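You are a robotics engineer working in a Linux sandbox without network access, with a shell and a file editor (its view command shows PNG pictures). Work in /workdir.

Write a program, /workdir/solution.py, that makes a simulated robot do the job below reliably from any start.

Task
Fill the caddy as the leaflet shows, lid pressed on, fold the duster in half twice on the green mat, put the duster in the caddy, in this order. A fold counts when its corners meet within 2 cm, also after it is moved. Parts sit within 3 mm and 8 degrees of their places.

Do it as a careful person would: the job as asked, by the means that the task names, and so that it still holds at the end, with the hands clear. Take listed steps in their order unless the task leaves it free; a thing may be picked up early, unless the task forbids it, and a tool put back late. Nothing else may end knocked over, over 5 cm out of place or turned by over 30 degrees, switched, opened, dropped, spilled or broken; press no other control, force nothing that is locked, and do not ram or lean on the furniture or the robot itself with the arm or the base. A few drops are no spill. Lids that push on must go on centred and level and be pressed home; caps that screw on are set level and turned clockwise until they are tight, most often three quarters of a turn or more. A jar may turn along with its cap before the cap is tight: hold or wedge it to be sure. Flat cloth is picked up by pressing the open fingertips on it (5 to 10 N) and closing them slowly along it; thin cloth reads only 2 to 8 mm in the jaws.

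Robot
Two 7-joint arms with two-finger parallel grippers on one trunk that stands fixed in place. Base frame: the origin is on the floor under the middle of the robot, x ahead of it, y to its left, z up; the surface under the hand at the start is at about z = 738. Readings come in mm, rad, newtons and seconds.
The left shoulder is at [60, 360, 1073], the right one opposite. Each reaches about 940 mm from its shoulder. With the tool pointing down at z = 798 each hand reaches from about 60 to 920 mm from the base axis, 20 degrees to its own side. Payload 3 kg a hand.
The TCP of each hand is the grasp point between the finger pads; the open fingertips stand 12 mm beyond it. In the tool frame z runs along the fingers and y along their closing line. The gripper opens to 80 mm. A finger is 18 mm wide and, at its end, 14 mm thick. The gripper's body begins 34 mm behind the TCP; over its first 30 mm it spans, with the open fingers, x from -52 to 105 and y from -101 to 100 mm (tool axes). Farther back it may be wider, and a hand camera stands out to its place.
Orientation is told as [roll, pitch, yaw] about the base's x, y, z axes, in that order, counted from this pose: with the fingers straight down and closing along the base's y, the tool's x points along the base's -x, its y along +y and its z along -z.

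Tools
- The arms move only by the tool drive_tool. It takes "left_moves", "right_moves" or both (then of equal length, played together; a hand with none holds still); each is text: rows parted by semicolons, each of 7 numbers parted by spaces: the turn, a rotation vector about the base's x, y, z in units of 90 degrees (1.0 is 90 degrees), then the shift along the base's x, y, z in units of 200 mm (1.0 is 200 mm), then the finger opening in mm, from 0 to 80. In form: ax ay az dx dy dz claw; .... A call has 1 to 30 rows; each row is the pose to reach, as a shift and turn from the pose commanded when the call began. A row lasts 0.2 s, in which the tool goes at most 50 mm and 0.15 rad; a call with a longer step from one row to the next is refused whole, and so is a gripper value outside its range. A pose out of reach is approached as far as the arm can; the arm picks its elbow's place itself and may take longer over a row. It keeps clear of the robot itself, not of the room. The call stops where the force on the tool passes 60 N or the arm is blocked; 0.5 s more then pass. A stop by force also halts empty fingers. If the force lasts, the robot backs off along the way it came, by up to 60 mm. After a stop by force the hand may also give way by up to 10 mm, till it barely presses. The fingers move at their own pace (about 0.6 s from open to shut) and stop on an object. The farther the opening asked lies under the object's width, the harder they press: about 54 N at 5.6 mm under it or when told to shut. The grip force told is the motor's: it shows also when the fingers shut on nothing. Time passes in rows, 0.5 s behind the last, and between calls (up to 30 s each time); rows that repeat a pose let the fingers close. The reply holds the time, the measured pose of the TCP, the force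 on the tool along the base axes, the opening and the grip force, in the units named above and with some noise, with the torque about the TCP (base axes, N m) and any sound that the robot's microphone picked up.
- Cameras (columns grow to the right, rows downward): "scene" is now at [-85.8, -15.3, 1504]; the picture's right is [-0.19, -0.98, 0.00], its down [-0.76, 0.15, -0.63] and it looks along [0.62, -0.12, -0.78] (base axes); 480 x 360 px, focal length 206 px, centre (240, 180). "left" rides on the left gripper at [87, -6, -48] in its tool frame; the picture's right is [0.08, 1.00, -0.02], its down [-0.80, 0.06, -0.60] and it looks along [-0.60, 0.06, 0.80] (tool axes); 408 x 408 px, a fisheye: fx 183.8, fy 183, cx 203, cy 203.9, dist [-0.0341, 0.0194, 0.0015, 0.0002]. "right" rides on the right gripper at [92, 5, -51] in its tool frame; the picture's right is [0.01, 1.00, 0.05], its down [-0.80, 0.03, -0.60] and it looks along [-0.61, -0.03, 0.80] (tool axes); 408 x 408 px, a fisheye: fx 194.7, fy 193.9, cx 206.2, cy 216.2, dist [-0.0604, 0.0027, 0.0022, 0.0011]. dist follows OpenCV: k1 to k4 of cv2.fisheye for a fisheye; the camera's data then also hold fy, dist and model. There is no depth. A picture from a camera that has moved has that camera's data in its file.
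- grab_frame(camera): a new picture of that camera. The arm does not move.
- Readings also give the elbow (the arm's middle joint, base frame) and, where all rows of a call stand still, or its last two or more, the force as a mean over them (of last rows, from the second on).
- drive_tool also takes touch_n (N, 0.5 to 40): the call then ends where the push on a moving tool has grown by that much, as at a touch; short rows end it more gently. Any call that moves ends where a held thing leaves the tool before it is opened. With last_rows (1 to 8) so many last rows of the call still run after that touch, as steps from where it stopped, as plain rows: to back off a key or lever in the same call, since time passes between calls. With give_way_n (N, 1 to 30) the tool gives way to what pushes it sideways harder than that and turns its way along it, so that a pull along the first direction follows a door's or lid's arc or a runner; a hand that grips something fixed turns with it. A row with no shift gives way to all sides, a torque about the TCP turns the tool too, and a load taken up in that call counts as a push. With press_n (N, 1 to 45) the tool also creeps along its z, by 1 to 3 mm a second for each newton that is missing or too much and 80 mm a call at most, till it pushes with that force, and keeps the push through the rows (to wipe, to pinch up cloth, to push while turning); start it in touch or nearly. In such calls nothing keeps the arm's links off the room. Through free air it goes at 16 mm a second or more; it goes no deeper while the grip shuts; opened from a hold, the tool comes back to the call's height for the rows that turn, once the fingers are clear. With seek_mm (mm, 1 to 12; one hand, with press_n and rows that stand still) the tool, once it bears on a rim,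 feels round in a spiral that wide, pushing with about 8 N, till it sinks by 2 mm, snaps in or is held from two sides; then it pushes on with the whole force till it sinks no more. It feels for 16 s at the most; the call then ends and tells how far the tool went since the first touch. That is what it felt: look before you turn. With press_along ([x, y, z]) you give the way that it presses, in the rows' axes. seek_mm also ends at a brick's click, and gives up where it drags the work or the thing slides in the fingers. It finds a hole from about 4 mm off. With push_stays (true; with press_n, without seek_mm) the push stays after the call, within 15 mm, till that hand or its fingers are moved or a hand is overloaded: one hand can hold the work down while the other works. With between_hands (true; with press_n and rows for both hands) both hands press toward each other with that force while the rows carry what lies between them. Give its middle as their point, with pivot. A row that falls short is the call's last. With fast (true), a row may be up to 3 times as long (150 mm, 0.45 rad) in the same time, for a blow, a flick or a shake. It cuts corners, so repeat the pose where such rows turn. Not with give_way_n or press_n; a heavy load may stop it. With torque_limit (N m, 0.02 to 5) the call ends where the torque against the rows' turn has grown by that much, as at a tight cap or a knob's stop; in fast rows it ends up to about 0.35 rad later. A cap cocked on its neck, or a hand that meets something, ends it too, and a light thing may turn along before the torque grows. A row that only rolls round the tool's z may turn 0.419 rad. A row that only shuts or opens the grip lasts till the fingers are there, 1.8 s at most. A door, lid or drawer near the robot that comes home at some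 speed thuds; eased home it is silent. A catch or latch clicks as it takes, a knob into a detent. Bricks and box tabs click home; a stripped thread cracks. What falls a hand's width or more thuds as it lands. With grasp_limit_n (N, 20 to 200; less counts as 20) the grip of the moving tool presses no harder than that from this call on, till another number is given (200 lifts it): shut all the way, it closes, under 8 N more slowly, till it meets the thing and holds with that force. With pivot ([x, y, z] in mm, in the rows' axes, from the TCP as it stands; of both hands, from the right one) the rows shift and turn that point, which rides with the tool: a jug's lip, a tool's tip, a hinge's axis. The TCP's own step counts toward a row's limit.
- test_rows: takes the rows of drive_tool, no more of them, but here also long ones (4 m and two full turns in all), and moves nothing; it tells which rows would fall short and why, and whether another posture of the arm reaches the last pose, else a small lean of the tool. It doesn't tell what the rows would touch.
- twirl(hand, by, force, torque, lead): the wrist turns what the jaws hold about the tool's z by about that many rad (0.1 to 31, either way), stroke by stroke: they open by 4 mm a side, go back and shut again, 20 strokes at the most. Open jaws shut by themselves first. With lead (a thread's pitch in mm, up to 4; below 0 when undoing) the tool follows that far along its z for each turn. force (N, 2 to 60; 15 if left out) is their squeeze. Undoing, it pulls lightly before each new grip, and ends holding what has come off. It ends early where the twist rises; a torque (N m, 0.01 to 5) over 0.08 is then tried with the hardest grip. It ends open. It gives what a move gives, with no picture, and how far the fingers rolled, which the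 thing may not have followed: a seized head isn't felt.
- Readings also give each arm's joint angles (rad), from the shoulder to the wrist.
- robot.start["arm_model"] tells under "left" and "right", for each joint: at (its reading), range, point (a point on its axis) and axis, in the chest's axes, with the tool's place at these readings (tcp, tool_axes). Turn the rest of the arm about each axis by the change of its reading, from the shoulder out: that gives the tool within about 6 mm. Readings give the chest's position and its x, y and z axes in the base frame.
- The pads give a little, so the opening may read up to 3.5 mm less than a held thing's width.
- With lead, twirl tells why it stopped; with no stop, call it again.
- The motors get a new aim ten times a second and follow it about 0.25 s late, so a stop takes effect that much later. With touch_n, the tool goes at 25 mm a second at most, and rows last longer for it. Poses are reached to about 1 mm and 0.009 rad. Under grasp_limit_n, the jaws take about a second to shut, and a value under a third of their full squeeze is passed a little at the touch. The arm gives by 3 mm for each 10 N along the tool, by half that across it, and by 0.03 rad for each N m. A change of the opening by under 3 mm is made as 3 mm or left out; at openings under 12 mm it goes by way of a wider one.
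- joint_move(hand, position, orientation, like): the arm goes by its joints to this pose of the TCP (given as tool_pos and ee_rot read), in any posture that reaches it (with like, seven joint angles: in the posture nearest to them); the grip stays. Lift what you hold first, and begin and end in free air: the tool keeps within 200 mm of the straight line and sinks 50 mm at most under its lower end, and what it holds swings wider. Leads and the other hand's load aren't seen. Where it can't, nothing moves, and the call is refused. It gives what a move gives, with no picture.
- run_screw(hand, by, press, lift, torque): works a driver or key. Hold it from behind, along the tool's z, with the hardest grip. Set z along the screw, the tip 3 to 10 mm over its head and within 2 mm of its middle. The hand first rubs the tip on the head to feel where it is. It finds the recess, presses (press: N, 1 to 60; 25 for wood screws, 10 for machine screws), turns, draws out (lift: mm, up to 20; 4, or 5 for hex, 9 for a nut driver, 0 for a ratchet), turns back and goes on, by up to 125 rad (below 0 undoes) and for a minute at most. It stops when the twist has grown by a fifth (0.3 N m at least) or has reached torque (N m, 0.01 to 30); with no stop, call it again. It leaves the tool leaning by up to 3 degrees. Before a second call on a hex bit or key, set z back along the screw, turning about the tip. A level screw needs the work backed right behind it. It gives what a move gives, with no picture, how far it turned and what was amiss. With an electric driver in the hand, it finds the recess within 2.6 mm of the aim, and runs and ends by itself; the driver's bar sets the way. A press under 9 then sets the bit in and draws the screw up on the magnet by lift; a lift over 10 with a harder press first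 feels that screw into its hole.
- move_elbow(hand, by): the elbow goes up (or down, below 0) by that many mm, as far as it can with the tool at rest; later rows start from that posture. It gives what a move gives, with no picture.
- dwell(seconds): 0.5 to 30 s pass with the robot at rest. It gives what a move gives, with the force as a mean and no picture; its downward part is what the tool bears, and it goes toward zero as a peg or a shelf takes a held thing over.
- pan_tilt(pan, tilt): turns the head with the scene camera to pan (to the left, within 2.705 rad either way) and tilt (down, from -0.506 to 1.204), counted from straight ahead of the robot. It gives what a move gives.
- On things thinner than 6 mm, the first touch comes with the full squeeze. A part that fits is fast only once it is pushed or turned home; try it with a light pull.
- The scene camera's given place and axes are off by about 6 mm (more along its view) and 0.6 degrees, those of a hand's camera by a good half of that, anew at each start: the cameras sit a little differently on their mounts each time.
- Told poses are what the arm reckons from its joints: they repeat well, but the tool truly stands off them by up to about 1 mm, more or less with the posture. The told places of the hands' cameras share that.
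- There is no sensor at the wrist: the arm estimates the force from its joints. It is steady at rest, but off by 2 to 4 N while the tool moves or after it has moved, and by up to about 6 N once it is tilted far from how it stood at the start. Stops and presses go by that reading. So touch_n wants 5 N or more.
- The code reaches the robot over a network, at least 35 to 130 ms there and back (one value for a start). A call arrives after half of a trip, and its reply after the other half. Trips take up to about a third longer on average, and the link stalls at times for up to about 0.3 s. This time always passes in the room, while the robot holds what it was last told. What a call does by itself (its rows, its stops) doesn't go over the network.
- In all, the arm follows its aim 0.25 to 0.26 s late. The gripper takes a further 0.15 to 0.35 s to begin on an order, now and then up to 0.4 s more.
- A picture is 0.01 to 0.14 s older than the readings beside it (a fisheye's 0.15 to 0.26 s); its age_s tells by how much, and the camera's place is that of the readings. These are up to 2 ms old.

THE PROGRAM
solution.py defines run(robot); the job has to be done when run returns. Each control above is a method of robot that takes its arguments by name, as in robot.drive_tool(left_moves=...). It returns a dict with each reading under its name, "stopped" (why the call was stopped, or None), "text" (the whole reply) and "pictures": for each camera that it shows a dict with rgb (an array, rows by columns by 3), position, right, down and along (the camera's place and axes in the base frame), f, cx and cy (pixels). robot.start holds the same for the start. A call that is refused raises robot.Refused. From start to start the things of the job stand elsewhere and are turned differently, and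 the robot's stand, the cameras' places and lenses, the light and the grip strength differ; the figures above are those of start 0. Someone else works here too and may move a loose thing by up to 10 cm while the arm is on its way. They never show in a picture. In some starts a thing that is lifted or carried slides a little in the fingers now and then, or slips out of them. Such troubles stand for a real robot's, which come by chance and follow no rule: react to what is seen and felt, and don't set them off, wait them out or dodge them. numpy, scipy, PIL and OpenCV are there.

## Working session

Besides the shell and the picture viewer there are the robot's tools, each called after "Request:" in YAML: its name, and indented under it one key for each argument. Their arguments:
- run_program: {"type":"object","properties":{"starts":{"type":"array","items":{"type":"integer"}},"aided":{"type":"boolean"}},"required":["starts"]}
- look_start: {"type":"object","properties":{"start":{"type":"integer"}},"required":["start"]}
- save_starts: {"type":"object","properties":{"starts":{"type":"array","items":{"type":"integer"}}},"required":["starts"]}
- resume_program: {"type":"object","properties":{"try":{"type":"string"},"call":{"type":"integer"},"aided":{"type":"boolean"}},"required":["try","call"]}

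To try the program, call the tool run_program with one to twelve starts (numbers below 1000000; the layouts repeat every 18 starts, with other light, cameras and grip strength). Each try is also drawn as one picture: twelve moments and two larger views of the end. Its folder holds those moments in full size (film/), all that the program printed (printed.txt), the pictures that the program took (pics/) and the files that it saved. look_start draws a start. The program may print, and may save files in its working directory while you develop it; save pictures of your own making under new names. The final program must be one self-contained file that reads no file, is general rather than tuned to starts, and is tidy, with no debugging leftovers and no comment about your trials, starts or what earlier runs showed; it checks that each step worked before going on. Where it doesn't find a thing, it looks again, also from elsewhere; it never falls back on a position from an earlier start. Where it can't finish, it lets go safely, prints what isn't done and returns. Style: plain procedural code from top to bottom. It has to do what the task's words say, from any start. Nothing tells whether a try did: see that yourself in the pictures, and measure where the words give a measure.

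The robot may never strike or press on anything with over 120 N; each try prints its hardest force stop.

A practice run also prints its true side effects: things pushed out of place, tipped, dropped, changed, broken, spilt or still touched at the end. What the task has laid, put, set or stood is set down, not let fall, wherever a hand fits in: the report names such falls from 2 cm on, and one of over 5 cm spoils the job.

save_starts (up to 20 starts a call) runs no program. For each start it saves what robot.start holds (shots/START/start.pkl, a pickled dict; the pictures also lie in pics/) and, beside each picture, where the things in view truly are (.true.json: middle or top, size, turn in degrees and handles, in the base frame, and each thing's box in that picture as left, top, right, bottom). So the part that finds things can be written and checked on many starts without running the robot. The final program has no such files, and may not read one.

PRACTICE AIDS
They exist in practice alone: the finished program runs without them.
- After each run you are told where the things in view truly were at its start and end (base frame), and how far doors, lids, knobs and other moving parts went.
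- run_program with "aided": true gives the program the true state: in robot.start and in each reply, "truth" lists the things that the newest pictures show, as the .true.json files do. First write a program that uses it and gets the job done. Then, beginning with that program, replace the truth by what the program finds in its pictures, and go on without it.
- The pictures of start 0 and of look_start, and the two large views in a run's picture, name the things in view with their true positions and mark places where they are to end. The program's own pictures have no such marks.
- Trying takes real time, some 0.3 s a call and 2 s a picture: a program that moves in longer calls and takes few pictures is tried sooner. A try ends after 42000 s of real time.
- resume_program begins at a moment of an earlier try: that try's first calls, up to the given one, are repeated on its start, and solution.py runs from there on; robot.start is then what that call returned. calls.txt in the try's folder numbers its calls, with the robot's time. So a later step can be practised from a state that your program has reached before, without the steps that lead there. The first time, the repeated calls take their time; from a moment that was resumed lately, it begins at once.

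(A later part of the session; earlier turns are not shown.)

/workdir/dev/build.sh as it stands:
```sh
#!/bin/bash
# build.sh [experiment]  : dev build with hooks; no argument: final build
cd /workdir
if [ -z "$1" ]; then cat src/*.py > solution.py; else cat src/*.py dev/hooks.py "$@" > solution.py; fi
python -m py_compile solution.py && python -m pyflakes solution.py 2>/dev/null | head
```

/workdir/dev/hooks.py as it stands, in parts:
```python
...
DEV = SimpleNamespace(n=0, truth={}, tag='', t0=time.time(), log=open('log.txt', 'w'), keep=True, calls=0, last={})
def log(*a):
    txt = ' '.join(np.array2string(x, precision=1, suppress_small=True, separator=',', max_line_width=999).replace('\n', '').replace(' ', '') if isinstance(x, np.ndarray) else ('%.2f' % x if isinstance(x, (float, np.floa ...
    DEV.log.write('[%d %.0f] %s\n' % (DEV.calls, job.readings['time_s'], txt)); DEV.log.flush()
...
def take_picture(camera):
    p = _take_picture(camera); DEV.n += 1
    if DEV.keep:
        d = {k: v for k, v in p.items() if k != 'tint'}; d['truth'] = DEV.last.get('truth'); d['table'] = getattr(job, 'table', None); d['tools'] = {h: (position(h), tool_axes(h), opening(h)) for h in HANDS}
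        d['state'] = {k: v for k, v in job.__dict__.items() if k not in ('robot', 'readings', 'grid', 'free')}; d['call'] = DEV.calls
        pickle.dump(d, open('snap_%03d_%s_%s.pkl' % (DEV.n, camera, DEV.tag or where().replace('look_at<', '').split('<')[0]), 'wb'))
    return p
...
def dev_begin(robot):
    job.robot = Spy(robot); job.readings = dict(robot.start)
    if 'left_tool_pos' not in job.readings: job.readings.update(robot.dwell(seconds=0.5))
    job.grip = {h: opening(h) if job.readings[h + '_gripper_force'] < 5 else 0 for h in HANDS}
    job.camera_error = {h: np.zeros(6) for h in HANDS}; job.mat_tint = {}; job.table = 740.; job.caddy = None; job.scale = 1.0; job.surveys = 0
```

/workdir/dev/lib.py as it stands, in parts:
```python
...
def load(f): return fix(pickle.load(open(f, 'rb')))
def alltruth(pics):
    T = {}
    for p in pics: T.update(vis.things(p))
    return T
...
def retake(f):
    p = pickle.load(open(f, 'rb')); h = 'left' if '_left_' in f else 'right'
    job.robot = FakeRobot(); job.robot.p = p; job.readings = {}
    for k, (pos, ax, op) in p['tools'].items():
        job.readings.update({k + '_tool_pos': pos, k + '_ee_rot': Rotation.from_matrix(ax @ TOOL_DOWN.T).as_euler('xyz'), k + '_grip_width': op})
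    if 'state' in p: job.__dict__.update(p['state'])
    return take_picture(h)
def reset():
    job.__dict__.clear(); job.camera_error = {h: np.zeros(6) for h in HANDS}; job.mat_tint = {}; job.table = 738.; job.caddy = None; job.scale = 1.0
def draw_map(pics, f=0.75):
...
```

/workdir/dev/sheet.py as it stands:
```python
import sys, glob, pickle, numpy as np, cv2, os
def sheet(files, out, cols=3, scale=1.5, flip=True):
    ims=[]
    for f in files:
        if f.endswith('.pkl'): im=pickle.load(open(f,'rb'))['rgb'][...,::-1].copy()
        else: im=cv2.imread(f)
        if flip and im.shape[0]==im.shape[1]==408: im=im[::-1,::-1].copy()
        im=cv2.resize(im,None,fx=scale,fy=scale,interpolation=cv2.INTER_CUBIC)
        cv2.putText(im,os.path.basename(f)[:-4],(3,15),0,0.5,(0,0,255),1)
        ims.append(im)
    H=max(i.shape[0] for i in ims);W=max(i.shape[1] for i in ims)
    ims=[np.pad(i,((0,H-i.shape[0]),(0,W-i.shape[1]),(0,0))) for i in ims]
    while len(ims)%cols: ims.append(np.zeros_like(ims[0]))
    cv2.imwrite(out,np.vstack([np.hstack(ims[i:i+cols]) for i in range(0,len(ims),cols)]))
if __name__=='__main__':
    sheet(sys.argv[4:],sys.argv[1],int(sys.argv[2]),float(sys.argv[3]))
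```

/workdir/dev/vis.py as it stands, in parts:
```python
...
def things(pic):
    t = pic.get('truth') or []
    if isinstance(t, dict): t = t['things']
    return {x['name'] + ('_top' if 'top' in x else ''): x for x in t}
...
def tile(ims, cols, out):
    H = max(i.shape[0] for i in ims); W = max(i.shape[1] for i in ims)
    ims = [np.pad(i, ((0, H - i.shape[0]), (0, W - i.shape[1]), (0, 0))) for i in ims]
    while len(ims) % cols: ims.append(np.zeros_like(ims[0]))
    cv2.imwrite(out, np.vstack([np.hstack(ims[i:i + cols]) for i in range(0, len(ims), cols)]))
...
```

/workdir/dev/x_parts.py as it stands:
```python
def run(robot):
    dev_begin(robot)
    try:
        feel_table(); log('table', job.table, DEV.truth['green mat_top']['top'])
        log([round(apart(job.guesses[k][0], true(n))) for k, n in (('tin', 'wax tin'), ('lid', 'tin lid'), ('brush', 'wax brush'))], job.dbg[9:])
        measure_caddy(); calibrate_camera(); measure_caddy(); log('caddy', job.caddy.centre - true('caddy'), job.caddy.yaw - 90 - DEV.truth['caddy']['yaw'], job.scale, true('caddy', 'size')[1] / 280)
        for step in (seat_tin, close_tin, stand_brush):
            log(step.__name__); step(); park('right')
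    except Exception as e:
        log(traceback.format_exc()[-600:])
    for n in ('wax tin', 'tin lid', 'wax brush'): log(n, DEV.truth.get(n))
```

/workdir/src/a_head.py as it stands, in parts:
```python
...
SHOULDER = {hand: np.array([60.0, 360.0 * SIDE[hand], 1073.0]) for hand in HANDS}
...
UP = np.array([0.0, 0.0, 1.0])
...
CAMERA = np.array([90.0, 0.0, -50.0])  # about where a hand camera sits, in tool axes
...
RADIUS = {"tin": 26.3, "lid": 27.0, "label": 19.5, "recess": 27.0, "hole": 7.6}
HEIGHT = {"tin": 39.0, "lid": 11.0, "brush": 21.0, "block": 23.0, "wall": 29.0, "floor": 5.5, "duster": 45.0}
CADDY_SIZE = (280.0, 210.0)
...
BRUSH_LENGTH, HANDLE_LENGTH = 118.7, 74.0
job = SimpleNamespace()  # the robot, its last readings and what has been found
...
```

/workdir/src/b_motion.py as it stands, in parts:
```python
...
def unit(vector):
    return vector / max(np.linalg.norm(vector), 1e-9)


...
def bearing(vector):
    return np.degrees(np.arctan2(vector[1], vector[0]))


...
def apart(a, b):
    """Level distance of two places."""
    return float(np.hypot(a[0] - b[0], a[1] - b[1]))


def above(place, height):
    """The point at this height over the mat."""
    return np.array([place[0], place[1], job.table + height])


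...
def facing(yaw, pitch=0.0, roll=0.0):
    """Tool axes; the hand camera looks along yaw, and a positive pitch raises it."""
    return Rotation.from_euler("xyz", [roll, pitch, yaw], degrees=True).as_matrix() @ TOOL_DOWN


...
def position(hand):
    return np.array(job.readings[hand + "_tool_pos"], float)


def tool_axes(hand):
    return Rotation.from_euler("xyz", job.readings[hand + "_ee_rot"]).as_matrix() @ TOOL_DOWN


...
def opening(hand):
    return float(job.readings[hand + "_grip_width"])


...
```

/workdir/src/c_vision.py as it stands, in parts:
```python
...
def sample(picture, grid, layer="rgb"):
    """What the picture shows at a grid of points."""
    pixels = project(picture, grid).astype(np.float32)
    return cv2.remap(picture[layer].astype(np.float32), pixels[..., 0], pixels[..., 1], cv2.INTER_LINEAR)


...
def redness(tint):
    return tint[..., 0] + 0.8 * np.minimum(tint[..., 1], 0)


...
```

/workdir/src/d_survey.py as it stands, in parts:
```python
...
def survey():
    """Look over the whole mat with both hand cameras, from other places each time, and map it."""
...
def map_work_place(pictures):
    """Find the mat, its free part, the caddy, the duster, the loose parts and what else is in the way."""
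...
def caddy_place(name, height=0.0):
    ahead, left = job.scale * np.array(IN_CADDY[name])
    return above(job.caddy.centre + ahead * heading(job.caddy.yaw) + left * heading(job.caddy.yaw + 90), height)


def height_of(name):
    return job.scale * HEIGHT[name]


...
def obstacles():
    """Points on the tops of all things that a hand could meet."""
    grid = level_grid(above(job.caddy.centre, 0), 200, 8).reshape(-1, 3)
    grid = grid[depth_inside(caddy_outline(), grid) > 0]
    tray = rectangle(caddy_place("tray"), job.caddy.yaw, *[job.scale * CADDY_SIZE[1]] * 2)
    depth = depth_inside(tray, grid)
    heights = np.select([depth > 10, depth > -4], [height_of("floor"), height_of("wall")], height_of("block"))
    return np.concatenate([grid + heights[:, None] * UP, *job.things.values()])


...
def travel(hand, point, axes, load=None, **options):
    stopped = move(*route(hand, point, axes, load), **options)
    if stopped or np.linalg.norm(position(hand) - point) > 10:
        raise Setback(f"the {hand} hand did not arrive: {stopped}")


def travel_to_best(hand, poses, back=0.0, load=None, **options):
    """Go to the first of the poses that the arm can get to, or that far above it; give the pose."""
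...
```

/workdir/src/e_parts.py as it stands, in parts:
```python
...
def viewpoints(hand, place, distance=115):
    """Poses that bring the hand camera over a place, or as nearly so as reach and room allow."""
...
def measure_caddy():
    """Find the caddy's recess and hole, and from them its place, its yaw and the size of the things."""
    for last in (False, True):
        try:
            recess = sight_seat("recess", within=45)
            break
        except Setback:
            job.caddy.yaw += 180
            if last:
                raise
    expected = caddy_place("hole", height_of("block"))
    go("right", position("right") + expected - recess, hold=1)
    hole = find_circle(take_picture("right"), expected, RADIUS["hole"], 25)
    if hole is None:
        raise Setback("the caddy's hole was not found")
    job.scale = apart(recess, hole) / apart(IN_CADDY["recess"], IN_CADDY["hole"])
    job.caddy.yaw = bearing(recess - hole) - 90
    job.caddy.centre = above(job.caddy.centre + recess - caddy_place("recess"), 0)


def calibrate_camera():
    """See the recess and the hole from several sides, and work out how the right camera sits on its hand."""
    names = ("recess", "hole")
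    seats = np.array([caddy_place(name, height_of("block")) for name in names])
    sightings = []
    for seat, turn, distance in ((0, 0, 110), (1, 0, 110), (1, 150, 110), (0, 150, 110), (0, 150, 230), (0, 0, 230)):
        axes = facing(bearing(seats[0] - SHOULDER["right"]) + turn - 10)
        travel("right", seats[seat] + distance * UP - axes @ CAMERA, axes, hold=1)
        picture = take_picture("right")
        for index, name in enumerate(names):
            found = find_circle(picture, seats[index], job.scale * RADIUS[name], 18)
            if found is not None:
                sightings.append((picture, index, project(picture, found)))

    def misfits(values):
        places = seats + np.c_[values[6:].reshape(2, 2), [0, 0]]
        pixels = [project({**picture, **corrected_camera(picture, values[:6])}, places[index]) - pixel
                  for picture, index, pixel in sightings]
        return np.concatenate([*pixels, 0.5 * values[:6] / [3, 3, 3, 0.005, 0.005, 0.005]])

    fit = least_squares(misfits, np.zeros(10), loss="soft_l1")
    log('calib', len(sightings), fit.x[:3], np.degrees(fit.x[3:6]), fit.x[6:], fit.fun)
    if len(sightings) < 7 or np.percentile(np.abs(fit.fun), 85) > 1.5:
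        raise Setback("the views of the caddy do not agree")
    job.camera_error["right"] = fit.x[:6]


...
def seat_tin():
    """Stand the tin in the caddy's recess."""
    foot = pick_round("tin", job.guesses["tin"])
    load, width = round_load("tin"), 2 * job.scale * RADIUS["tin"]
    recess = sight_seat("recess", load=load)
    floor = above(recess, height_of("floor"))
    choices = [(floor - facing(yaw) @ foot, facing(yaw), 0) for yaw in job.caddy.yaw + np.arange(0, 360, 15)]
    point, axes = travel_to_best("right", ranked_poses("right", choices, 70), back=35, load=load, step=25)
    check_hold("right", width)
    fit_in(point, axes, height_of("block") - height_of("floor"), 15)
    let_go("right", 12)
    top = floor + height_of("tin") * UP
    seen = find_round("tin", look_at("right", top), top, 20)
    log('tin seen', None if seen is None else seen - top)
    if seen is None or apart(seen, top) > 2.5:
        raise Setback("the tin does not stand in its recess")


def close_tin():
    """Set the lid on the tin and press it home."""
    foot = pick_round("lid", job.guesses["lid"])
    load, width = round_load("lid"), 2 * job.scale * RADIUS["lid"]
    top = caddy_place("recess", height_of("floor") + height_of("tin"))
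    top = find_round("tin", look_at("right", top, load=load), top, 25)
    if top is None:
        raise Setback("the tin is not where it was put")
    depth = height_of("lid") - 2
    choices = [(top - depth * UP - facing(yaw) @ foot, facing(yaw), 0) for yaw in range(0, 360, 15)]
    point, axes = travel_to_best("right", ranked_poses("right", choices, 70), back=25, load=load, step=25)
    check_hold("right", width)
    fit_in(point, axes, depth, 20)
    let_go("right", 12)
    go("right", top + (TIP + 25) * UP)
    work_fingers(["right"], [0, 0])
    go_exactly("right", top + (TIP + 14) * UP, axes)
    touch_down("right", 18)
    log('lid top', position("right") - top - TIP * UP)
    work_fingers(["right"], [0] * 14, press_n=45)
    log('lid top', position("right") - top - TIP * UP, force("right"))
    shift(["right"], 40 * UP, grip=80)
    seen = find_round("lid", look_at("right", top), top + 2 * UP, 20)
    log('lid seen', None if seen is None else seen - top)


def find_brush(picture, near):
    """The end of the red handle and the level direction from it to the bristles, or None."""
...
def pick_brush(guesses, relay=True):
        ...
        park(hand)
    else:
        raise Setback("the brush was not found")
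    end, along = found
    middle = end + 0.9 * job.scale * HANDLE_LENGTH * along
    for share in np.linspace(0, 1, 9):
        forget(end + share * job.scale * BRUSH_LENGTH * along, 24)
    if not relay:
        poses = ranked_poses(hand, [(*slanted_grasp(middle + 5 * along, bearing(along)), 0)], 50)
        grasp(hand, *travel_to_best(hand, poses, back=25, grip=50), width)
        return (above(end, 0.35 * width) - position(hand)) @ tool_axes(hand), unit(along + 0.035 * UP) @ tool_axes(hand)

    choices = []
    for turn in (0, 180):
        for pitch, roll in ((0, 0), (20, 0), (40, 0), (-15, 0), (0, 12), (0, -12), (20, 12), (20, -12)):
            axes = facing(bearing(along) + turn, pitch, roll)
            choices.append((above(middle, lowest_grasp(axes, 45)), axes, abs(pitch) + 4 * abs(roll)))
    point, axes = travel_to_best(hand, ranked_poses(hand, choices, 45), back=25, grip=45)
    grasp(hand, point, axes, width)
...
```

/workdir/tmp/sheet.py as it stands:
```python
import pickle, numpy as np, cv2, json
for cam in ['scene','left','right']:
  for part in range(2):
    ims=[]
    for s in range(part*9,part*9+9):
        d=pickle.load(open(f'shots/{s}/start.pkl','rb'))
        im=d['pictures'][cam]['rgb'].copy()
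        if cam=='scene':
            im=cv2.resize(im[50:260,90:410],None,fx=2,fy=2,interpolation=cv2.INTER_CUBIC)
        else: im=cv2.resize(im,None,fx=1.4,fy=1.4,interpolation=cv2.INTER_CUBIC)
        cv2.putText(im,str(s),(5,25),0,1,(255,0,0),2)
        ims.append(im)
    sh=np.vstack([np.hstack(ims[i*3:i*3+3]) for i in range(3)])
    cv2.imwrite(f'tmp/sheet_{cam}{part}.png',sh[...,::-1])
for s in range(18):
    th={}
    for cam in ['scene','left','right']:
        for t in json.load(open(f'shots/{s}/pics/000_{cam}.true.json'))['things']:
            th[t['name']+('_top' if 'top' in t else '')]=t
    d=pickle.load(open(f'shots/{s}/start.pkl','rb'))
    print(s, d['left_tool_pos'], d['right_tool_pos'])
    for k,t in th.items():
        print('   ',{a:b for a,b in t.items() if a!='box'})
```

```bash
cd /workdir && ls runs/035_start0/*.pkl | tail -6; python dev/sheet.py tmp/a.png 3 1.3 $(ls runs/035_start0/*.pkl | tail -3); python - <<'EOF'
exec(open('/workdir/dev/lib.py').read())
for f in sorted(glob.glob('runs/035_start0/*.pkl'))[-5:]:
    p=load(f); T=vis.things(p); job.__dict__.update(p['state']); print(p['call'], T.get('wax brush'), p['tools']['right'][0], caddy_place('hole'))
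EOF
```

```text
runs/035_start0/snap_023_left_pick_brush.pkl
runs/035_start0/snap_024_right_pick_brush.pkl
runs/035_start0/snap_025_right_sight_seat.pkl
runs/035_start0/snap_026_right_stand_brush.pkl
runs/035_start0/snap_027_right_stand_brush.pkl
runs/035_start0/snap_028_right_stand_brush.pkl
125 {'name': 'wax brush', 'centre': [518.0, -69.0, 747.0], 'size': [22.0, 22.0, 119.0], 'yaw': 26.0, 'tilt': 88, 'foot_top_z': [732.0, 762.0]} [611.  -59.  833.1] [ 447.25 -494.81  738.2 ]
132 {'name': 'wax brush', 'centre': [447.0, -408.0, 816.0], 'size': [22.0, 22.0, 119.0], 'yaw': 67.0, 'tilt': 52, 'foot_top_z': [770.0, 863.0]} [ 447.5 -405.2  827.8] [ 447.25 -494.81  738.2 ]
135 {'name': 'wax brush', 'centre': [447.0, -500.0, 844.0], 'size': [22.0, 22.0, 119.0], 'yaw': -35.0, 'tilt': 9, 'foot_top_z': [784.0, 905.0]} [ 441.8 -498.   853.8] [ 448.29 -500.63  738.2 ]
141 {'name': 'wax brush', 'centre': [445.0, -495.0, 818.0], 'size': [22.0, 22.0, 119.0], 'yaw': -35.0, 'tilt': 10, 'foot_top_z': [758.0, 879.0]} [ 440.  -492.4  827.2] [ 448.29 -500.63  738.2 ]
144 {'name': 'wax brush', 'centre': [621.0, -462.0, 753.0], 'size': [22.0, 22.0, 119.0], 'yaw': -5.0, 'tilt': 88, 'foot_top_z': [738.0, 767.0]} [ 400.2 -477.7  865.1] [ 448.29 -500.63  738.2 ]
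```

View /workdir/tmp/a.png

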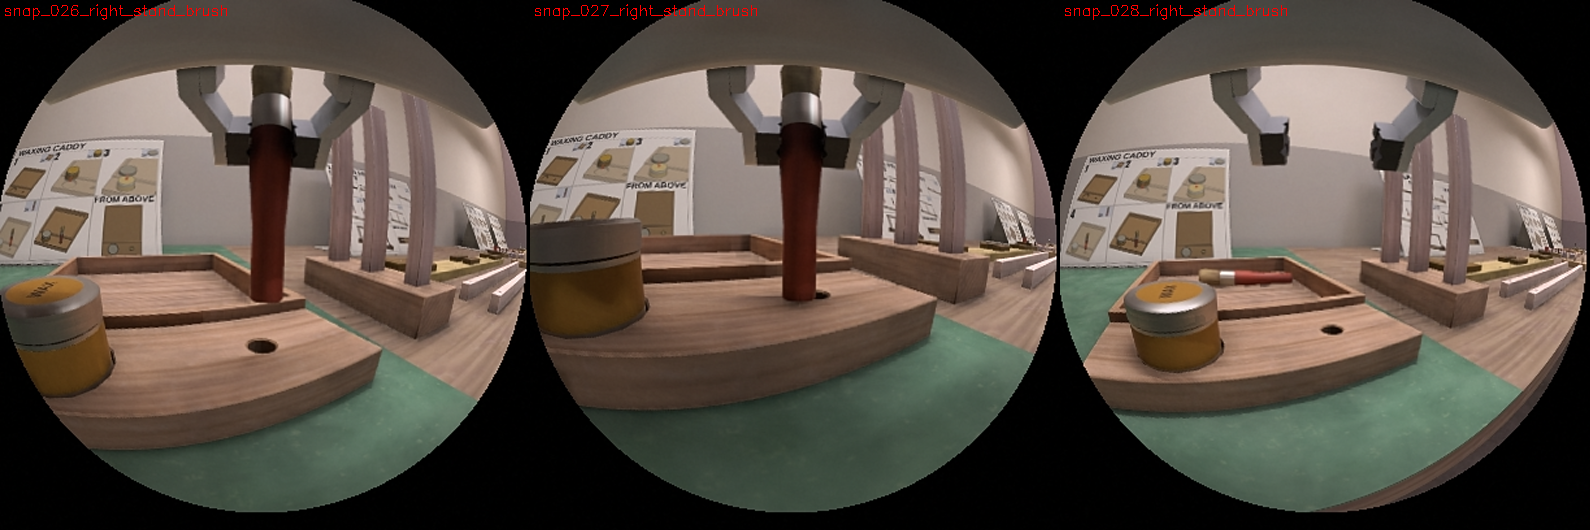

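```bash
cd /workdir && cat > tmp/t5.py <<'EOF'
exec(open('/workdir/dev/lib.py').read())
def edges(p,end,along,ss):
    across=unit(np.cross(along,end-p['place'])); t=np.arange(-16,16.01,0.1)
    out=[]
    for s0 in ss:
        g=end+(s0+np.arange(-4,4.1,0.5))[:,None,None]*along+t[None,:,None]*across
        v=sample(p,g).mean(0); e=np.linalg.norm(ndimage.gaussian_filter1d(v,4,axis=0,order=1)[:,1:],axis=1)
        red=redness(sample(p,g,'tint')).mean(0); ins=t[red>0.5*(red.max()+max(np.percentile(red,15),0))]
        r=[]
        for b in (ins.min(),ins.max()):
            w=e*(abs(t-b)<2); w=np.maximum(w-0.6*w.max(),0); r.append((w*t).sum()/w.sum())
        out.append(((r[1]-r[0])/2,(r[1]+r[0])/2,np.ptp(ins)/2))
    return np.array(out)
ss=np.array([8,16,24,32,40,48])
for f in sorted(glob.glob('runs/034_start*/snap_011*'))+sorted(glob.glob('runs/035_start0/snap_02[34]*')):
    reset(); q=load(f); T=vis.things(q); job.table=q['table']; p=retake(f); b=T['wax brush']; job.scale=b['size'][2]/118.7
    end,along=find_brush(p,b['centre']); end=above(end,7.3); along=unit(along+0.035*UP)
    E=edges(p,end,along,ss*job.scale)/job.scale; print(f[9:17],E[:,0],E[:,2],E[:,1])
for f in sorted(glob.glob('runs/035_start0/snap_02[567]*')):
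    p=retake(f); b=vis.things(p)['wax brush']; A=tool_axes('right')
    h=unit(np.cross(A[:,1],UP)); h*=np.sign(h@-A[:,0]); along=np.cos(np.radians(b['tilt']))*UP+np.sin(np.radians(b['tilt']))*h
    end=np.array(b['centre'])-59.5*along; E=edges(p,end,along,ss); print(f[-28:],E[:,0],E[:,2],E[:,1],(end-position('right'))@A, along@A)
EOF
python tmp/t5.py
```

```text
start12/ [6.15 6.05 6.22 6.36 6.78 7.58] [6.23 6.33 6.38 6.53 7.08 7.73] [-0.11  0.07  0.02  0.18  0.01  0.12]
start14/ [6.17 6.19 6.37 6.6  7.15 7.93] [6.34 6.4  6.4  6.65 7.21 7.88] [0.06 0.18 0.1  0.11 0.24 0.21]
start16/ [6.61 6.64 6.63 6.83 7.5  8.13] [6.26 6.35 6.4  6.58 7.23 7.88] [0.19 0.15 0.17 0.11 0.04 0.04]
start17/ [6.82 6.85 6.88 7.19 7.82 8.28] [6.71 6.71 6.76 7.07 7.74 8.36] [ 0.02 -0.01 -0.08 -0.17 -0.08 -0.  ]
start3/s [6.78 7.02 7.03 7.26 7.88 8.5 ] [6.93 7.02 7.07 7.25 7.88 8.52] [-0.08 -0.07 -0.08 -0.05 -0.05 -0.11]
start4/s [6.47 6.56 6.5  6.77 7.36 8.08] [6.31 6.45 6.45 6.68 7.19 7.93] [ 0.19  0.14  0.17  0.13  0.03 -0.02]
start6/s [6.84 6.94 6.94 7.13 7.62 8.41] [6.81 6.86 6.81 7.1  7.69 8.32] [-0.02 -0.08 -0.    0.01  0.2   0.11]
start7/s [6.73 6.67 6.75 7.09 7.63 8.28] [6.63 6.63 6.73 6.87 7.52 8.31] [ 0.06 -0.01  0.14  0.07  0.04 -0.05]
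start0/s [6.62 6.61 6.68 6.92 7.57 8.1 ] [6.48 6.53 6.53 6.73 7.38 7.98] [ 0.08  0.09  0.11 -0.02  0.02 -0.05]
start0/s [6.42 6.35 6.36 6.75 7.4  7.92] [6.68 6.73 6.83 7.13 7.73 8.38] [0.06 0.13 0.2  0.29 0.35 0.42]
nap_025_right_sight_seat.pkl [6.89 7.04 5.68 6.9  7.55 7.91] [6.75 7.1  6.85 6.85 7.75 8.45] [-0.59 -0.35 -0.65 -0.48 -0.16 -0.04] [49.49  0.49 48.63] [-0.79 -0.   -0.62]
ap_026_right_stand_brush.pkl [6.7  6.92 6.83 6.88 7.6  8.17] [6.35 6.5  6.5  6.6  7.15 7.75] [-0.5  -0.33 -0.31 -0.27 -0.13 -0.14] [51.38 -0.02 45.55] [-0.81 -0.   -0.58]
ap_027_right_stand_brush.pkl [6.91 6.89 6.82 6.96 7.51 8.24] [6.35 6.55 6.45 6.65 7.1  7.8 ] [-0.54 -0.35 -0.24 -0.05  0.01  0.19] [51.58 -0.66 44.25] [-0.82  0.   -0.57]
```

```bash
cd /workdir && python - <<'EOF'
s=open('src/a_head.py').read()
s=s.replace('''HEIGHT = {"tin": 39.0, "lid": 11.0, "brush": 21.0, "block": 23.0, "wall": 29.0, "floor": 5.5, "duster": 45.0}''','''HEIGHT = {"tin": 39.0, "lid": 11.0, "closed tin": 43.0, "brush": 20.0, "duster": 45.0,
          "block": 22.0, "wall": 29.0, "tray": 5.5, "recess": 11.3, "hole": 5.5}''')
open('src/a_head.py','w').write(s)
s=open('src/d_survey.py').read()
s=s.replace('height_of("floor")','height_of("tray")')
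open('src/d_survey.py','w').write(s)
s=open('src/e_parts.py').read()
s=s.replace('''        axes = facing(bearing(seats[0] - SHOULDER["right"]) + turn - 10)
        travel("right", seats[seat] + distance * UP - axes @ CAMERA, axes, hold=1)
''','''        wanted = facing(bearing(seats[0] - SHOULDER["right"]) + turn)
        poses = viewpoints("right", seats[seat], distance)
        travel_to_best("right", sorted(poses, key=lambda pose: -round(np.sum(pose[1] * wanted), 2)), hold=1)
''')
s=s.replace('''    floor = above(recess, height_of("floor"))''','''    floor = above(recess, height_of("recess"))''').replace('''height_of("block") - height_of("floor"), 15)''','''height_of("block") - height_of("recess"), 15)''')
s=s.replace('''height_of("floor") + height_of("tin"))''','''height_of("recess") + height_of("tin"))''').replace('''depth = height_of("lid") - 2''','''depth = height_of("tin") + height_of("lid") - height_of("closed tin")''')
s=s.replace('height_of("floor")','height_of("hole")').replace('''middle + 5 * along''','''end + 1.13 * job.scale * HANDLE_LENGTH * along''').replace('0.35 * width','0.335 * width')
s=s.replace('''    take_picture("right")
    fit_in''','''    take_picture("right")
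    log('brush', DEV.truth['wax brush'], hole)
    fit_in''')
open('src/e_parts.py','w').write(s)
s=open('dev/hooks.py').read()
s=s.replace("{h: opening(h) if","{h: min(opening(h), 80) if")
open('dev/hooks.py','w').write(s)
EOF
dev/build.sh dev/x_parts.py
```

```text
(no output)
```

Request:
run_program:
  starts: [1,3,4,5,6,16]
  aided: true

```text
start 1: the program ran to its end; ended at 83 s after 59 calls; force stops 0; side effects: none; picture: runs/036_start1/film.png
truly, at the start (base frame, mm): wax tin middle [677.0, 107.0, 757.0], turned 119.0 degrees; wax brush middle [596.0, 255.0, 746.0], turned 179.0 degrees; tin lid middle [503.0, 366.0, 743.0], turned -170.0 degrees; duster middle [439.0, 126.0, 755.0], its own corners [[479.0, 187.0, 738.0], [534.0, 129.0, 741.0], [382.0, 115.0, 738.0], [344.0, 155.0, 738.0]], 24% lying open; green mat top [699.0, -45.0, 737.0], turned -82.0 degrees; caddy top [637.0, -374.0, 743.0], turned -86.0 degrees; caddy middle [603.0, -376.0, 752.0], turned -86.0 degrees
truly, at the end (base frame, mm): wax tin middle [429.0, -33.0, 757.0], turned 121.0 degrees; wax brush middle [596.0, 255.0, 746.0], turned 179.0 degrees; tin lid middle [503.0, 366.0, 743.0], turned -170.0 degrees; duster middle [439.0, 126.0, 755.0], its own corners [[479.0, 187.0, 738.0], [534.0, 129.0, 741.0], [382.0, 115.0, 738.0], [344.0, 155.0, 738.0]], 24% lying open; green mat top [699.0, -45.0, 737.0], turned -82.0 degrees; caddy top [637.0, -374.0, 743.0], turned -86.0 degrees; caddy middle [603.0, -376.0, 752.0], turned -86.0 degrees; waxing caddy leaflet middle [896.0, 37.0, 864.0], turned -72.0 degrees

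start 3: the program ran to its end; ended at 29 s after 14 calls; force stops 0; side effects: none; picture: runs/036_start3/film.png
truly, at the start (base frame, mm): wax tin middle [849.0, 59.0, 763.0], turned 62.0 degrees; wax brush middle [763.0, 132.0, 752.0], turned 160.0 degrees; tin lid middle [697.0, -116.0, 748.0], turned 44.0 degrees; duster middle [610.0, 118.0, 758.0], its own corners [[712.0, 151.0, 743.0], [697.0, 80.0, 765.0], [496.0, 85.0, 743.0], [575.0, 209.0, 743.0]], 26% lying open; green mat top [758.0, -185.0, 742.0], turned -101.0 degrees; caddy top [640.0, -460.0, 748.0], turned -103.0 degrees; caddy middle [603.0, -451.0, 758.0], turned -103.0 degrees; waxing caddy leaflet middle [939.0, -279.0, 884.0], turned -98.0 degrees; ladder rung middle [561.0, -687.0, 847.0], turned -72.0 degrees; ladder rung middle [448.0, -668.0, 839.0], turned -101.0 degrees; ladder rung middle [504.0, -706.0, 847.0], turned -72.0 degrees
truly, at the end (base frame, mm): wax tin middle [849.0, 59.0, 763.0], turned 62.0 degrees; wax brush middle [763.0, 132.0, 752.0], turned 160.0 degrees; tin lid middle [697.0, -116.0, 748.0], turned 44.0 degrees; duster middle [610.0, 118.0, 758.0], its own corners [[712.0, 151.0, 743.0], [697.0, 80.0, 765.0], [496.0, 85.0, 743.0], [575.0, 209.0, 743.0]], 26% lying open; green mat top [758.0, -185.0, 742.0], turned -101.0 degrees; caddy top [640.0, -460.0, 748.0], turned -103.0 degrees; waxing caddy leaflet middle [950.0, -280.0, 884.0], turned -97.0 degrees; caddy middle [603.0, -451.0, 758.0], turned -103.0 degrees

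start 4: the program ran to its end; ended at 29 s after 17 calls; force stops 0; side effects: none; picture: runs/036_start4/film.png
truly, at the start (base frame, mm): wax tin middle [678.0, -187.0, 757.0], turned 179.0 degrees; wax brush middle [609.0, 47.0, 746.0], turned 157.0 degrees; tin lid middle [693.0, -3.0, 742.0], turned -31.0 degrees; duster middle [422.0, -33.0, 752.0], its own corners [[473.0, 18.0, 737.0], [527.0, -35.0, 750.0], [360.0, -32.0, 737.0], [348.0, 37.0, 737.0]], 25% lying open; green mat top [592.0, -269.0, 736.0], turned -104.0 degrees; caddy top [427.0, -528.0, 742.0], turned -84.0 degrees; caddy middle [389.0, -532.0, 752.0], turned -84.0 degrees; ladder rung middle [320.0, -753.0, 836.0], turned -104.0 degrees; ladder rung middle [375.0, -767.0, 836.0], turned -104.0 degrees; ladder rung middle [265.0, -740.0, 836.0], turned -104.0 degrees; waxing caddy leaflet middle [817.0, -337.0, 863.0], turned -104.0 degrees
truly, at the end (base frame, mm): wax tin middle [678.0, -187.0, 757.0], turned 179.0 degrees; wax brush middle [609.0, 47.0, 746.0], turned 157.0 degrees; tin lid middle [693.0, -3.0, 742.0], turned -31.0 degrees; duster middle [422.0, -33.0, 752.0], its own corners [[473.0, 18.0, 737.0], [527.0, -35.0, 750.0], [360.0, -32.0, 737.0], [348.0, 37.0, 737.0]], 25% lying open; green mat top [592.0, -269.0, 736.0], turned -104.0 degrees; caddy top [427.0, -528.0, 742.0], turned -84.0 degrees; ladder rung middle [375.0, -767.0, 836.0], turned -104.0 degrees; caddy middle [389.0, -532.0, 752.0], turned -84.0 degrees; rung stand middle [320.0, -753.0, 750.0], turned -14.0 degrees; waxing caddy leaflet middle [817.0, -337.0, 863.0], turned -104.0 degrees

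start 5: the program ran to its end; ended at 106 s after 72 calls; force stops 0; side effects: none; picture: runs/036_start5/film.png
truly, at the start (base frame, mm): wax tin middle [673.0, 106.0, 755.0], turned 174.0 degrees; wax brush middle [559.0, 245.0, 743.0], turned -154.0 degrees; tin lid middle [783.0, 326.0, 740.0], turned 39.0 degrees; duster middle [474.0, 113.0, 750.0], its own corners [[538.0, 211.0, 735.0], [567.0, 152.0, 756.0], [413.0, 39.0, 735.0], [387.0, 166.0, 735.0]], 26% lying open; green mat top [782.0, 21.0, 734.0], turned -56.0 degrees; caddy top [898.0, -287.0, 740.0], turned -54.0 degrees
truly, at the end (base frame, mm): wax tin middle [752.0, -337.0, 767.0], turned 151.0 degrees; wax brush middle [559.0, 245.0, 743.0], turned -154.0 degrees; tin lid middle [783.0, 326.0, 740.0], turned 39.0 degrees; duster middle [474.0, 113.0, 750.0], its own corners [[538.0, 211.0, 735.0], [567.0, 152.0, 756.0], [413.0, 39.0, 735.0], [387.0, 166.0, 735.0]], 26% lying open; green mat top [782.0, 21.0, 734.0], turned -56.0 degrees; caddy top [900.0, -286.0, 740.0], turned -54.0 degrees; caddy middle [869.0, -309.0, 749.0], turned -54.0 degrees; ladder rung middle [960.0, -505.0, 833.0], turned -56.0 degrees; ladder rung middle [914.0, -537.0, 833.0], turned -56.0 degrees; ladder rung middle [1007.0, -474.0, 833.0], turned -56.0 degrees; rung stand middle [960.0, -505.0, 748.0], turned 34.0 degrees; waxing caddy leaflet middle [1030.0, 45.0, 861.0], turned -58.0 degrees

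start 6: the program ran to its end; ended at 114 s after 77 calls; force stops 0; side effects: none; picture: runs/036_start6/film.png
truly, at the start (base frame, mm): wax tin middle [706.0, 62.0, 757.0], turned -147.0 degrees; wax brush middle [740.0, 178.0, 746.0], turned 3.0 degrees; tin lid middle [887.0, 116.0, 742.0], turned -8.0 degrees; duster middle [587.0, 98.0, 753.0], its own corners [[691.0, 126.0, 737.0], [692.0, 27.0, 737.0], [520.0, 129.0, 760.0], [506.0, 218.0, 739.0]], 31% lying open; green mat top [771.0, -138.0, 736.0], turned -96.0 degrees; caddy top [646.0, -425.0, 743.0], turned -79.0 degrees; caddy middle [611.0, -432.0, 752.0], turned -79.0 degrees; waxing caddy leaflet middle [921.0, -266.0, 868.0], turned -94.0 degrees
truly, at the end (base frame, mm): wax tin middle [497.0, -407.0, 769.0], turned -151.0 degrees; wax brush middle [740.0, 178.0, 746.0], turned 3.0 degrees; tin lid middle [887.0, 116.0, 742.0], turned -8.0 degrees; duster middle [587.0, 98.0, 752.0], its own corners [[691.0, 127.0, 737.0], [692.0, 28.0, 737.0], [519.0, 129.0, 761.0], [506.0, 218.0, 739.0]], 31% lying open; green mat top [771.0, -138.0, 736.0], turned -96.0 degrees; caddy top [646.0, -425.0, 743.0], turned -79.0 degrees; ladder rung middle [513.0, -650.0, 836.0], turned -96.0 degrees; caddy middle [611.0, -432.0, 752.0], turned -79.0 degrees; ladder rung middle [569.0, -656.0, 836.0], turned -96.0 degrees; ladder rung middle [625.0, -661.0, 836.0], turned -96.0 degrees; waxing caddy leaflet middle [921.0, -266.0, 868.0], turned -94.0 degrees; rung stand middle [569.0, -656.0, 751.0], turned -6.0 degrees

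start 16: the program ran to its end; ended at 27 s after 17 calls; force stops 0; side effects: none; picture: runs/036_start16/film.png
truly, at the start (base frame, mm): wax tin middle [648.0, -63.0, 757.0], turned 142.0 degrees; wax brush middle [678.0, 169.0, 746.0], turned 164.0 degrees; tin lid middle [698.0, 20.0, 742.0], turned 146.0 degrees; duster middle [543.0, 117.0, 754.0], its own corners [[642.0, 167.0, 738.0], [638.0, 95.0, 751.0], [471.0, 103.0, 737.0], [520.0, 213.0, 737.0]], 24% lying open; green mat top [698.0, -147.0, 736.0], turned -97.0 degrees; caddy top [574.0, -455.0, 742.0], turned -106.0 degrees; caddy middle [538.0, -444.0, 752.0], turned -106.0 degrees; waxing caddy leaflet middle [910.0, -160.0, 861.0], turned -97.0 degrees
truly, at the end (base frame, mm): wax tin middle [648.0, -63.0, 757.0], turned 142.0 degrees; wax brush middle [678.0, 169.0, 746.0], turned 164.0 degrees; tin lid middle [698.0, 20.0, 742.0], turned 146.0 degrees; duster middle [543.0, 117.0, 754.0], its own corners [[642.0, 167.0, 738.0], [638.0, 95.0, 751.0], [471.0, 103.0, 737.0], [520.0, 213.0, 737.0]], 24% lying open; green mat top [698.0, -147.0, 736.0], turned -97.0 degrees; caddy top [574.0, -455.0, 742.0], turned -106.0 degrees; caddy middle [538.0, -444.0, 752.0], turned -106.0 degrees; ladder rung middle [495.0, -675.0, 835.0], turned -85.0 degrees; rung stand middle [439.0, -681.0, 750.0], turned 5.0 degrees; waxing caddy leaflet middle [910.0, -160.0, 861.0], turned -97.0 degrees
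```

```bash
cd /workdir && for f in runs/036_start*/log.txt; do echo $f; grep -v "grasp \|seat_tin$\|close_tin$\|stand_brush$" $f | sed "s/'name': '[a-z ]*', //; s/'size': [^]]*], //" | cut -c1-170; done
```

```text
runs/036_start1/log.txt
[11 21] table 737.70 [699.0, -45.0, 737.0]
[11 21] [7, 5, 5] [0.34, 0.13, 0.11, 0.28, 0.21, 0.16, 0.74, 0.3, 0.3]
[34 47] calib 10 [2.9,0.2,-9.9] [-0.1,0.1,0.1] [-3.3,1.3,-2.9,1.7] [0.,-0.2,-0.4,-0.1,0.1,0.3,0.2,0.1,0.,0.,-0.3,-0.2,0.4,-0.,-0.1,0.2,0.,0.1,0.1,-0.2,0.5,0.,-1.6,-0.3,0.
[39 51] caddy [-0.2,0.3,-14.3] 0.30 1.00 1.00
[59 83] _); step(); park('right')
                        ~~~~^^
    foot = pick_round("tin", job.guesses["tin"])
  File "solution.py", line 672, in pick_round
    return pick_round(name, [spot])
  File "solution.py", line 665, in pick_round
    grasp(hand, point, axes, width)
    ~~~~~^^^^^^^^^^^^^^^^^^^^^^^^^^
  File "solution.py", line 609, in grasp
    check_hold(hand, width)
    ~~~~~~~~~~^^^^^^^^^^^^^
  File "solution.py", line 614, in check_hold
    raise Setback("the fingers do not hold the part")
<run_path>.Setback: the fingers do not hold the part

[59 83] wax tin {'centre': [429.0, -33.0, 757.0], 'yaw': 121.0, 'tilt': 0, 'foot_top_z': [737.0, 776.0]}
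[59 83] tin lid {'centre': [503.0, 366.0, 743.0], 'yaw': -170.0, 'tilt': 0, 'foot_top_z': [737.0, 748.0]}
[59 83] wax brush {'centre': [596.0, 255.0, 746.0], 'yaw': 179.0, 'tilt': 88, 'foot_top_z': [730.0, 762.0]}
runs/036_start16/log.txt
[11 20] table 736.30 [698.0, -147.0, 736.0]
[11 20] [4, 7, 4] [0.43, 0.12, 0.11, 0.35, 0.18, 0.15, 0.71, 0.5, 0.28]
[17 27] Traceback (most recent call last):
  File "solution.py", line 865, in run
    measure_caddy(); calibrate_camera(); measure_caddy(); log('caddy', job.caddy.centre - true('caddy'), job.caddy.yaw - 90 - DEV.truth['caddy']['yaw'], job.scale, true('
    ~~~~~~~~~~~~~^^
  File "solution.py", line 552, in measure_caddy
    recess = sight_seat("recess", within=45)
  File "solution.py", line 543, in sight_seat
    raise Setback(f"the caddy's {name} is not where it was expected")
<run_path>.Setback: the caddy's recess is not where it was expected

[17 27] wax tin {'centre': [648.0, -63.0, 757.0], 'yaw': 142.0, 'tilt': 0, 'foot_top_z': [736.0, 778.0]}
[17 27] tin lid {'centre': [698.0, 20.0, 742.0], 'yaw': 146.0, 'tilt': 0, 'foot_top_z': [736.0, 747.0]}
[17 27] wax brush {'centre': [678.0, 169.0, 746.0], 'yaw': 164.0, 'tilt': 88, 'foot_top_z': [729.0, 762.0]}
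runs/036_start3/log.txt
[11 21] table 742.00 [758.0, -185.0, 742.0]
[11 21] [8, 6, 3] [0.16, 0.14, 0.13, 0.39, 0.15, 0.14, 0.7, 0.51, 0.3]
[14 28] thin=45)
  File "solution.py", line 541, in sight_seat
    found = find_circle(look_at("right", expected, load=load), expected, job.scale * RADIUS[name], within)
                        ~~~~~~~^^^^^^^^^^^^^^^^^^^^^^^^^^^^^^
  File "solution.py", line 528, in look_at
    travel_to_best(hand, viewpoints(hand, place, distance), load=load, hold=1)
    ~~~~~~~~~~~~~~^^^^^^^^^^^^^^^^^^^^^^^^^^^^^^^^^^^^^^^^^^^^^^^^^^^^^^^^^^^^
  File "solution.py", line 510, in travel_to_best
    raise Setback(f"a place is out of the {hand} hand's reach")
<run_path>.Setback: a place is out of the right hand's reach

[14 28] wax tin {'centre': [849.0, 59.0, 763.0], 'yaw': 62.0, 'tilt': 0, 'foot_top_z': [742.0, 785.0]}
[14 28] tin lid {'centre': [697.0, -116.0, 748.0], 'yaw': 44.0, 'tilt': 0, 'foot_top_z': [742.0, 754.0]}
[14 28] wax brush {'centre': [763.0, 132.0, 752.0], 'yaw': 160.0, 'tilt': 88, 'foot_top_z': [734.0, 769.0]}
runs/036_start4/log.txt
[11 22] table 736.20 [592.0, -269.0, 736.0]
[11 22] [1, 4, 4] [0.42, 0.14, 0.11, 0.41, 0.21, 0.13, 0.74, 0.39, 0.37]
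[17 29] Traceback (most recent call last):
  File "solution.py", line 865, in run
    measure_caddy(); calibrate_camera(); measure_caddy(); log('caddy', job.caddy.centre - true('caddy'), job.caddy.yaw - 90 - DEV.truth['caddy']['yaw'], job.scale, true('
    ~~~~~~~~~~~~~^^
  File "solution.py", line 552, in measure_caddy
    recess = sight_seat("recess", within=45)
  File "solution.py", line 543, in sight_seat
    raise Setback(f"the caddy's {name} is not where it was expected")
<run_path>.Setback: the caddy's recess is not where it was expected

[17 29] wax tin {'centre': [678.0, -187.0, 757.0], 'yaw': 179.0, 'tilt': 0, 'foot_top_z': [736.0, 778.0]}
[17 29] tin lid {'centre': [693.0, -3.0, 742.0], 'yaw': -31.0, 'tilt': 0, 'foot_top_z': [736.0, 748.0]}
[17 29] wax brush {'centre': [609.0, 47.0, 746.0], 'yaw': 157.0, 'tilt': 88, 'foot_top_z': [729.0, 763.0]}
runs/036_start5/log.txt
[11 21] table 734.90 [782.0, 21.0, 734.0]
[11 21] [3, 8, 1] [0.43, 0.16, 0.14, 0.39, 0.19, 0.12, 0.71, 0.51, 0.26]
[34 52] calib 10 [1.9,-1.4,-5.3] [0.1,-0.2,-0.1] [-2.1,0.8,-3.1,0.1] [0.2,0.3,0.2,-0.1,-0.1,-0.2,-0.3,-0.2,-0.,0.5,-0.2,-0.1,0.2,-0.3,-0.1,0.3,0.,0.1,0.,-0.2,0.3,-0.2,-0.
[39 58] caddy [-0.6,-0.3,-14.1] 0.33 1.07 1.07
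[67 100] touched [0.7,0.5,0.8] [0.2,-0.3,-0.2]
[68 102] pressed [2.6,0.5,0.5] [-2.7,0.2,13.7] 53.10
[72 106] tin seen [3.,1.4,0.]
[72 106] Traceback (most recent call last):
  File "solution.py", line 867, in run
    log(step.__name__); step(); park('right')
                        ~~~~^^
    raise Setback("the tin does not stand in its recess")
<run_path>.Setback: the tin does not stand in its recess

[72 106] wax tin {'centre': [752.0, -337.0, 767.0], 'yaw': 151.0, 'tilt': 0, 'foot_top_z': [746.0, 788.0]}
[72 106] tin lid {'centre': [783.0, 326.0, 740.0], 'yaw': 39.0, 'tilt': 0, 'foot_top_z': [734.0, 745.0]}
[72 106] wax brush {'centre': [559.0, 245.0, 743.0], 'yaw': -154.0, 'tilt': 88, 'foot_top_z': [727.0, 760.0]}
runs/036_start6/log.txt
[11 21] table 736.90 [771.0, -138.0, 736.0]
[11 21] [4, 5, 6] [0.43, 0.12, 0.12, 0.35, 0.21, 0.16, 0.67, 0.29, 0.29]
[34 48] calib 10 [2.5,0.4,-3.3] [0.1,-0.3,0.] [-2.4,0.9,-2.5,0.4] [0.1,0.1,0.1,-0.1,0.2,-0.1,0.2,0.2,-0.1,-0.3,-0.3,-0.1,0.3,0.3,0.2,0.2,-0.4,0.1,-0.3,-0.1,0.4,0.1,-0.5,0
[39 52] caddy [-0.6,0.6,-15.1] -0.34 1.02 1.03
[67 98] touched [0.,0.2,0.5] [-1.,0.5,1.]
[68 100] pressed [0.8,-0.,0.4] [-0.7,-1.1,14.3] 51.50
[72 104] tin seen [1.4,0.8,-0.]
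[74 106] SHORT in_reach<travel_to_best<look_at left hand would fall short: row 14, 15 (row 14: joint 7 at its end (1 is at the shoulder); short by 4.0 mm and 0.75 rad; an
[77 114] lution.py", line 867, in run
    log(step.__name__); step(); park('right')
                        ~~~~^^
    foot = pick_round("lid", job.guesses["lid"])
  File "solution.py", line 664, in pick_round
    point, axes = travel_to_best(hand, ranked_poses(hand, choices, 80), back=25, grip=80)
                  ~~~~~~~~~~~~~~^^^^^^^^^^^^^^^^^^^^^^^^^^^^^^^^^^^^^^^^^^^^^^^^^^^^^^^^^
  File "solution.py", line 510, in travel_to_best
    raise Setback(f"a place is out of the {hand} hand's reach")
<run_path>.Setback: a place is out of the left hand's reach

[77 114] wax tin {'centre': [497.0, -407.0, 769.0], 'yaw': -151.0, 'tilt': 0, 'foot_top_z': [749.0, 789.0]}
[77 114] tin lid {'centre': [887.0, 116.0, 742.0], 'yaw': -8.0, 'tilt': 0, 'foot_top_z': [736.0, 748.0]}
[77 114] wax brush {'centre': [740.0, 178.0, 746.0], 'yaw': 3.0, 'tilt': 88, 'foot_top_z': [730.0, 762.0]}
```

```bash
cd /workdir && cat > dev/maps.py <<'EOF'
exec(open('/workdir/dev/lib.py').read())
ims=[]
for d in sys.argv[1:]:
    reset(); fs=sorted(glob.glob(d+'/snap*survey.pkl'))[:4]; T=alltruth([load(f) for f in fs])
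    pics=[retake(f) for f in fs]; job.table=T['green mat_top']['top'][2]; job.caddy=None; job.dbg=[]; map_work_place(pics)
    print(d[14:], [round(apart(job.guesses[k][0],T[n]['centre'])) for k,n in (('tin','wax tin'),('lid','tin lid'),('brush','wax brush'))], job.dbg, round(apart(job.caddy.centre,T['caddy']['centre'])), job.caddy.yaw-90-T['caddy_top']['yaw'])
    ims.append(draw_map(pics))
vis.tile(ims,min(4,(len(ims)+1)//2),'tmp/a.png')
EOF
python dev/maps.py runs/036_start*
```

```text
1 [5, 5, 5] [0.38, 0.12, 0.11, 0.29, 0.2, 0.17, 0.74, 0.3, 0.3] 6 -2.0
16 [4, 7, 4] [0.43, 0.12, 0.11, 0.36, 0.17, 0.15, 0.71, 0.5, 0.28] 22 -2.0
3 [8, 6, 3] [0.16, 0.14, 0.13, 0.39, 0.15, 0.14, 0.7, 0.51, 0.3] 444 95.0Traceback (most recent call last):
  File "/workdir/dev/maps.py", line 6, in <module>
    print(d[14:], [round(apart(job.guesses[k][0],T[n]['centre'])) for k,n in (('tin','wax tin'),('lid','tin lid'),('brush','wax brush'))], job.dbg, round(apart(job.caddy.centre,T['caddy']['centre'])), job.caddy.yaw-90-T['caddy_top']['yaw'])
                                                                                                                                                                                 ~^^^^^^^^^
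KeyError: 'caddy'
```

View /workdir/tmp/a.png

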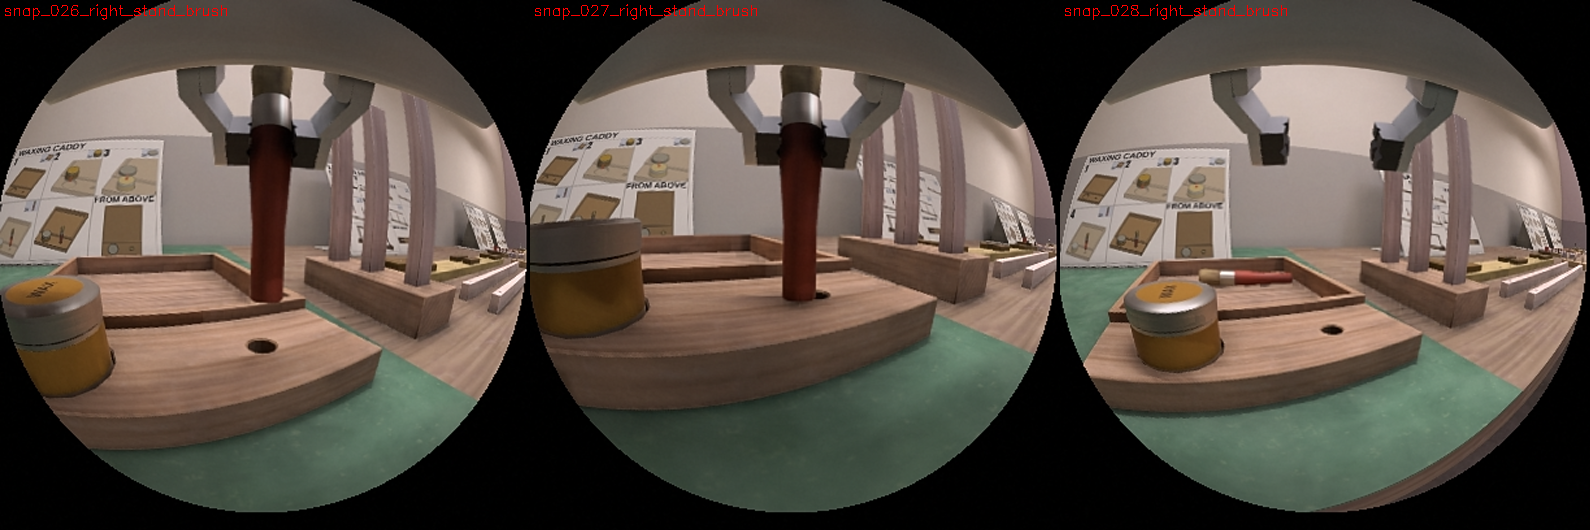

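```bash
cd /workdir && sed -i "s/round(apart(job.caddy.centre,T\['caddy'\]\['centre'\]))/round(apart(caddy_place('tray'),T['caddy_top']['top']))/" dev/maps.py && python dev/maps.py runs/036_start*
```

```text
1 [5, 5, 5] [0.38, 0.12, 0.11, 0.29, 0.2, 0.17, 0.74, 0.3, 0.3] 8 -2.0
16 [4, 7, 4] [0.43, 0.12, 0.11, 0.36, 0.17, 0.15, 0.71, 0.5, 0.28] 20 -2.0
3 [8, 6, 3] [0.16, 0.14, 0.13, 0.39, 0.15, 0.14, 0.7, 0.51, 0.3] 446 95.0
4 [1, 4, 4] [0.42, 0.14, 0.11, 0.41, 0.21, 0.13, 0.74, 0.39, 0.37] 56 -92.0
5 [3, 8, 1] [0.42, 0.17, 0.14, 0.38, 0.19, 0.13, 0.71, 0.52, 0.26] 16 2.0
6 [4, 5, 6] [0.41, 0.12, 0.12, 0.36, 0.21, 0.15, 0.67, 0.29, 0.29] 13 -1.0
```

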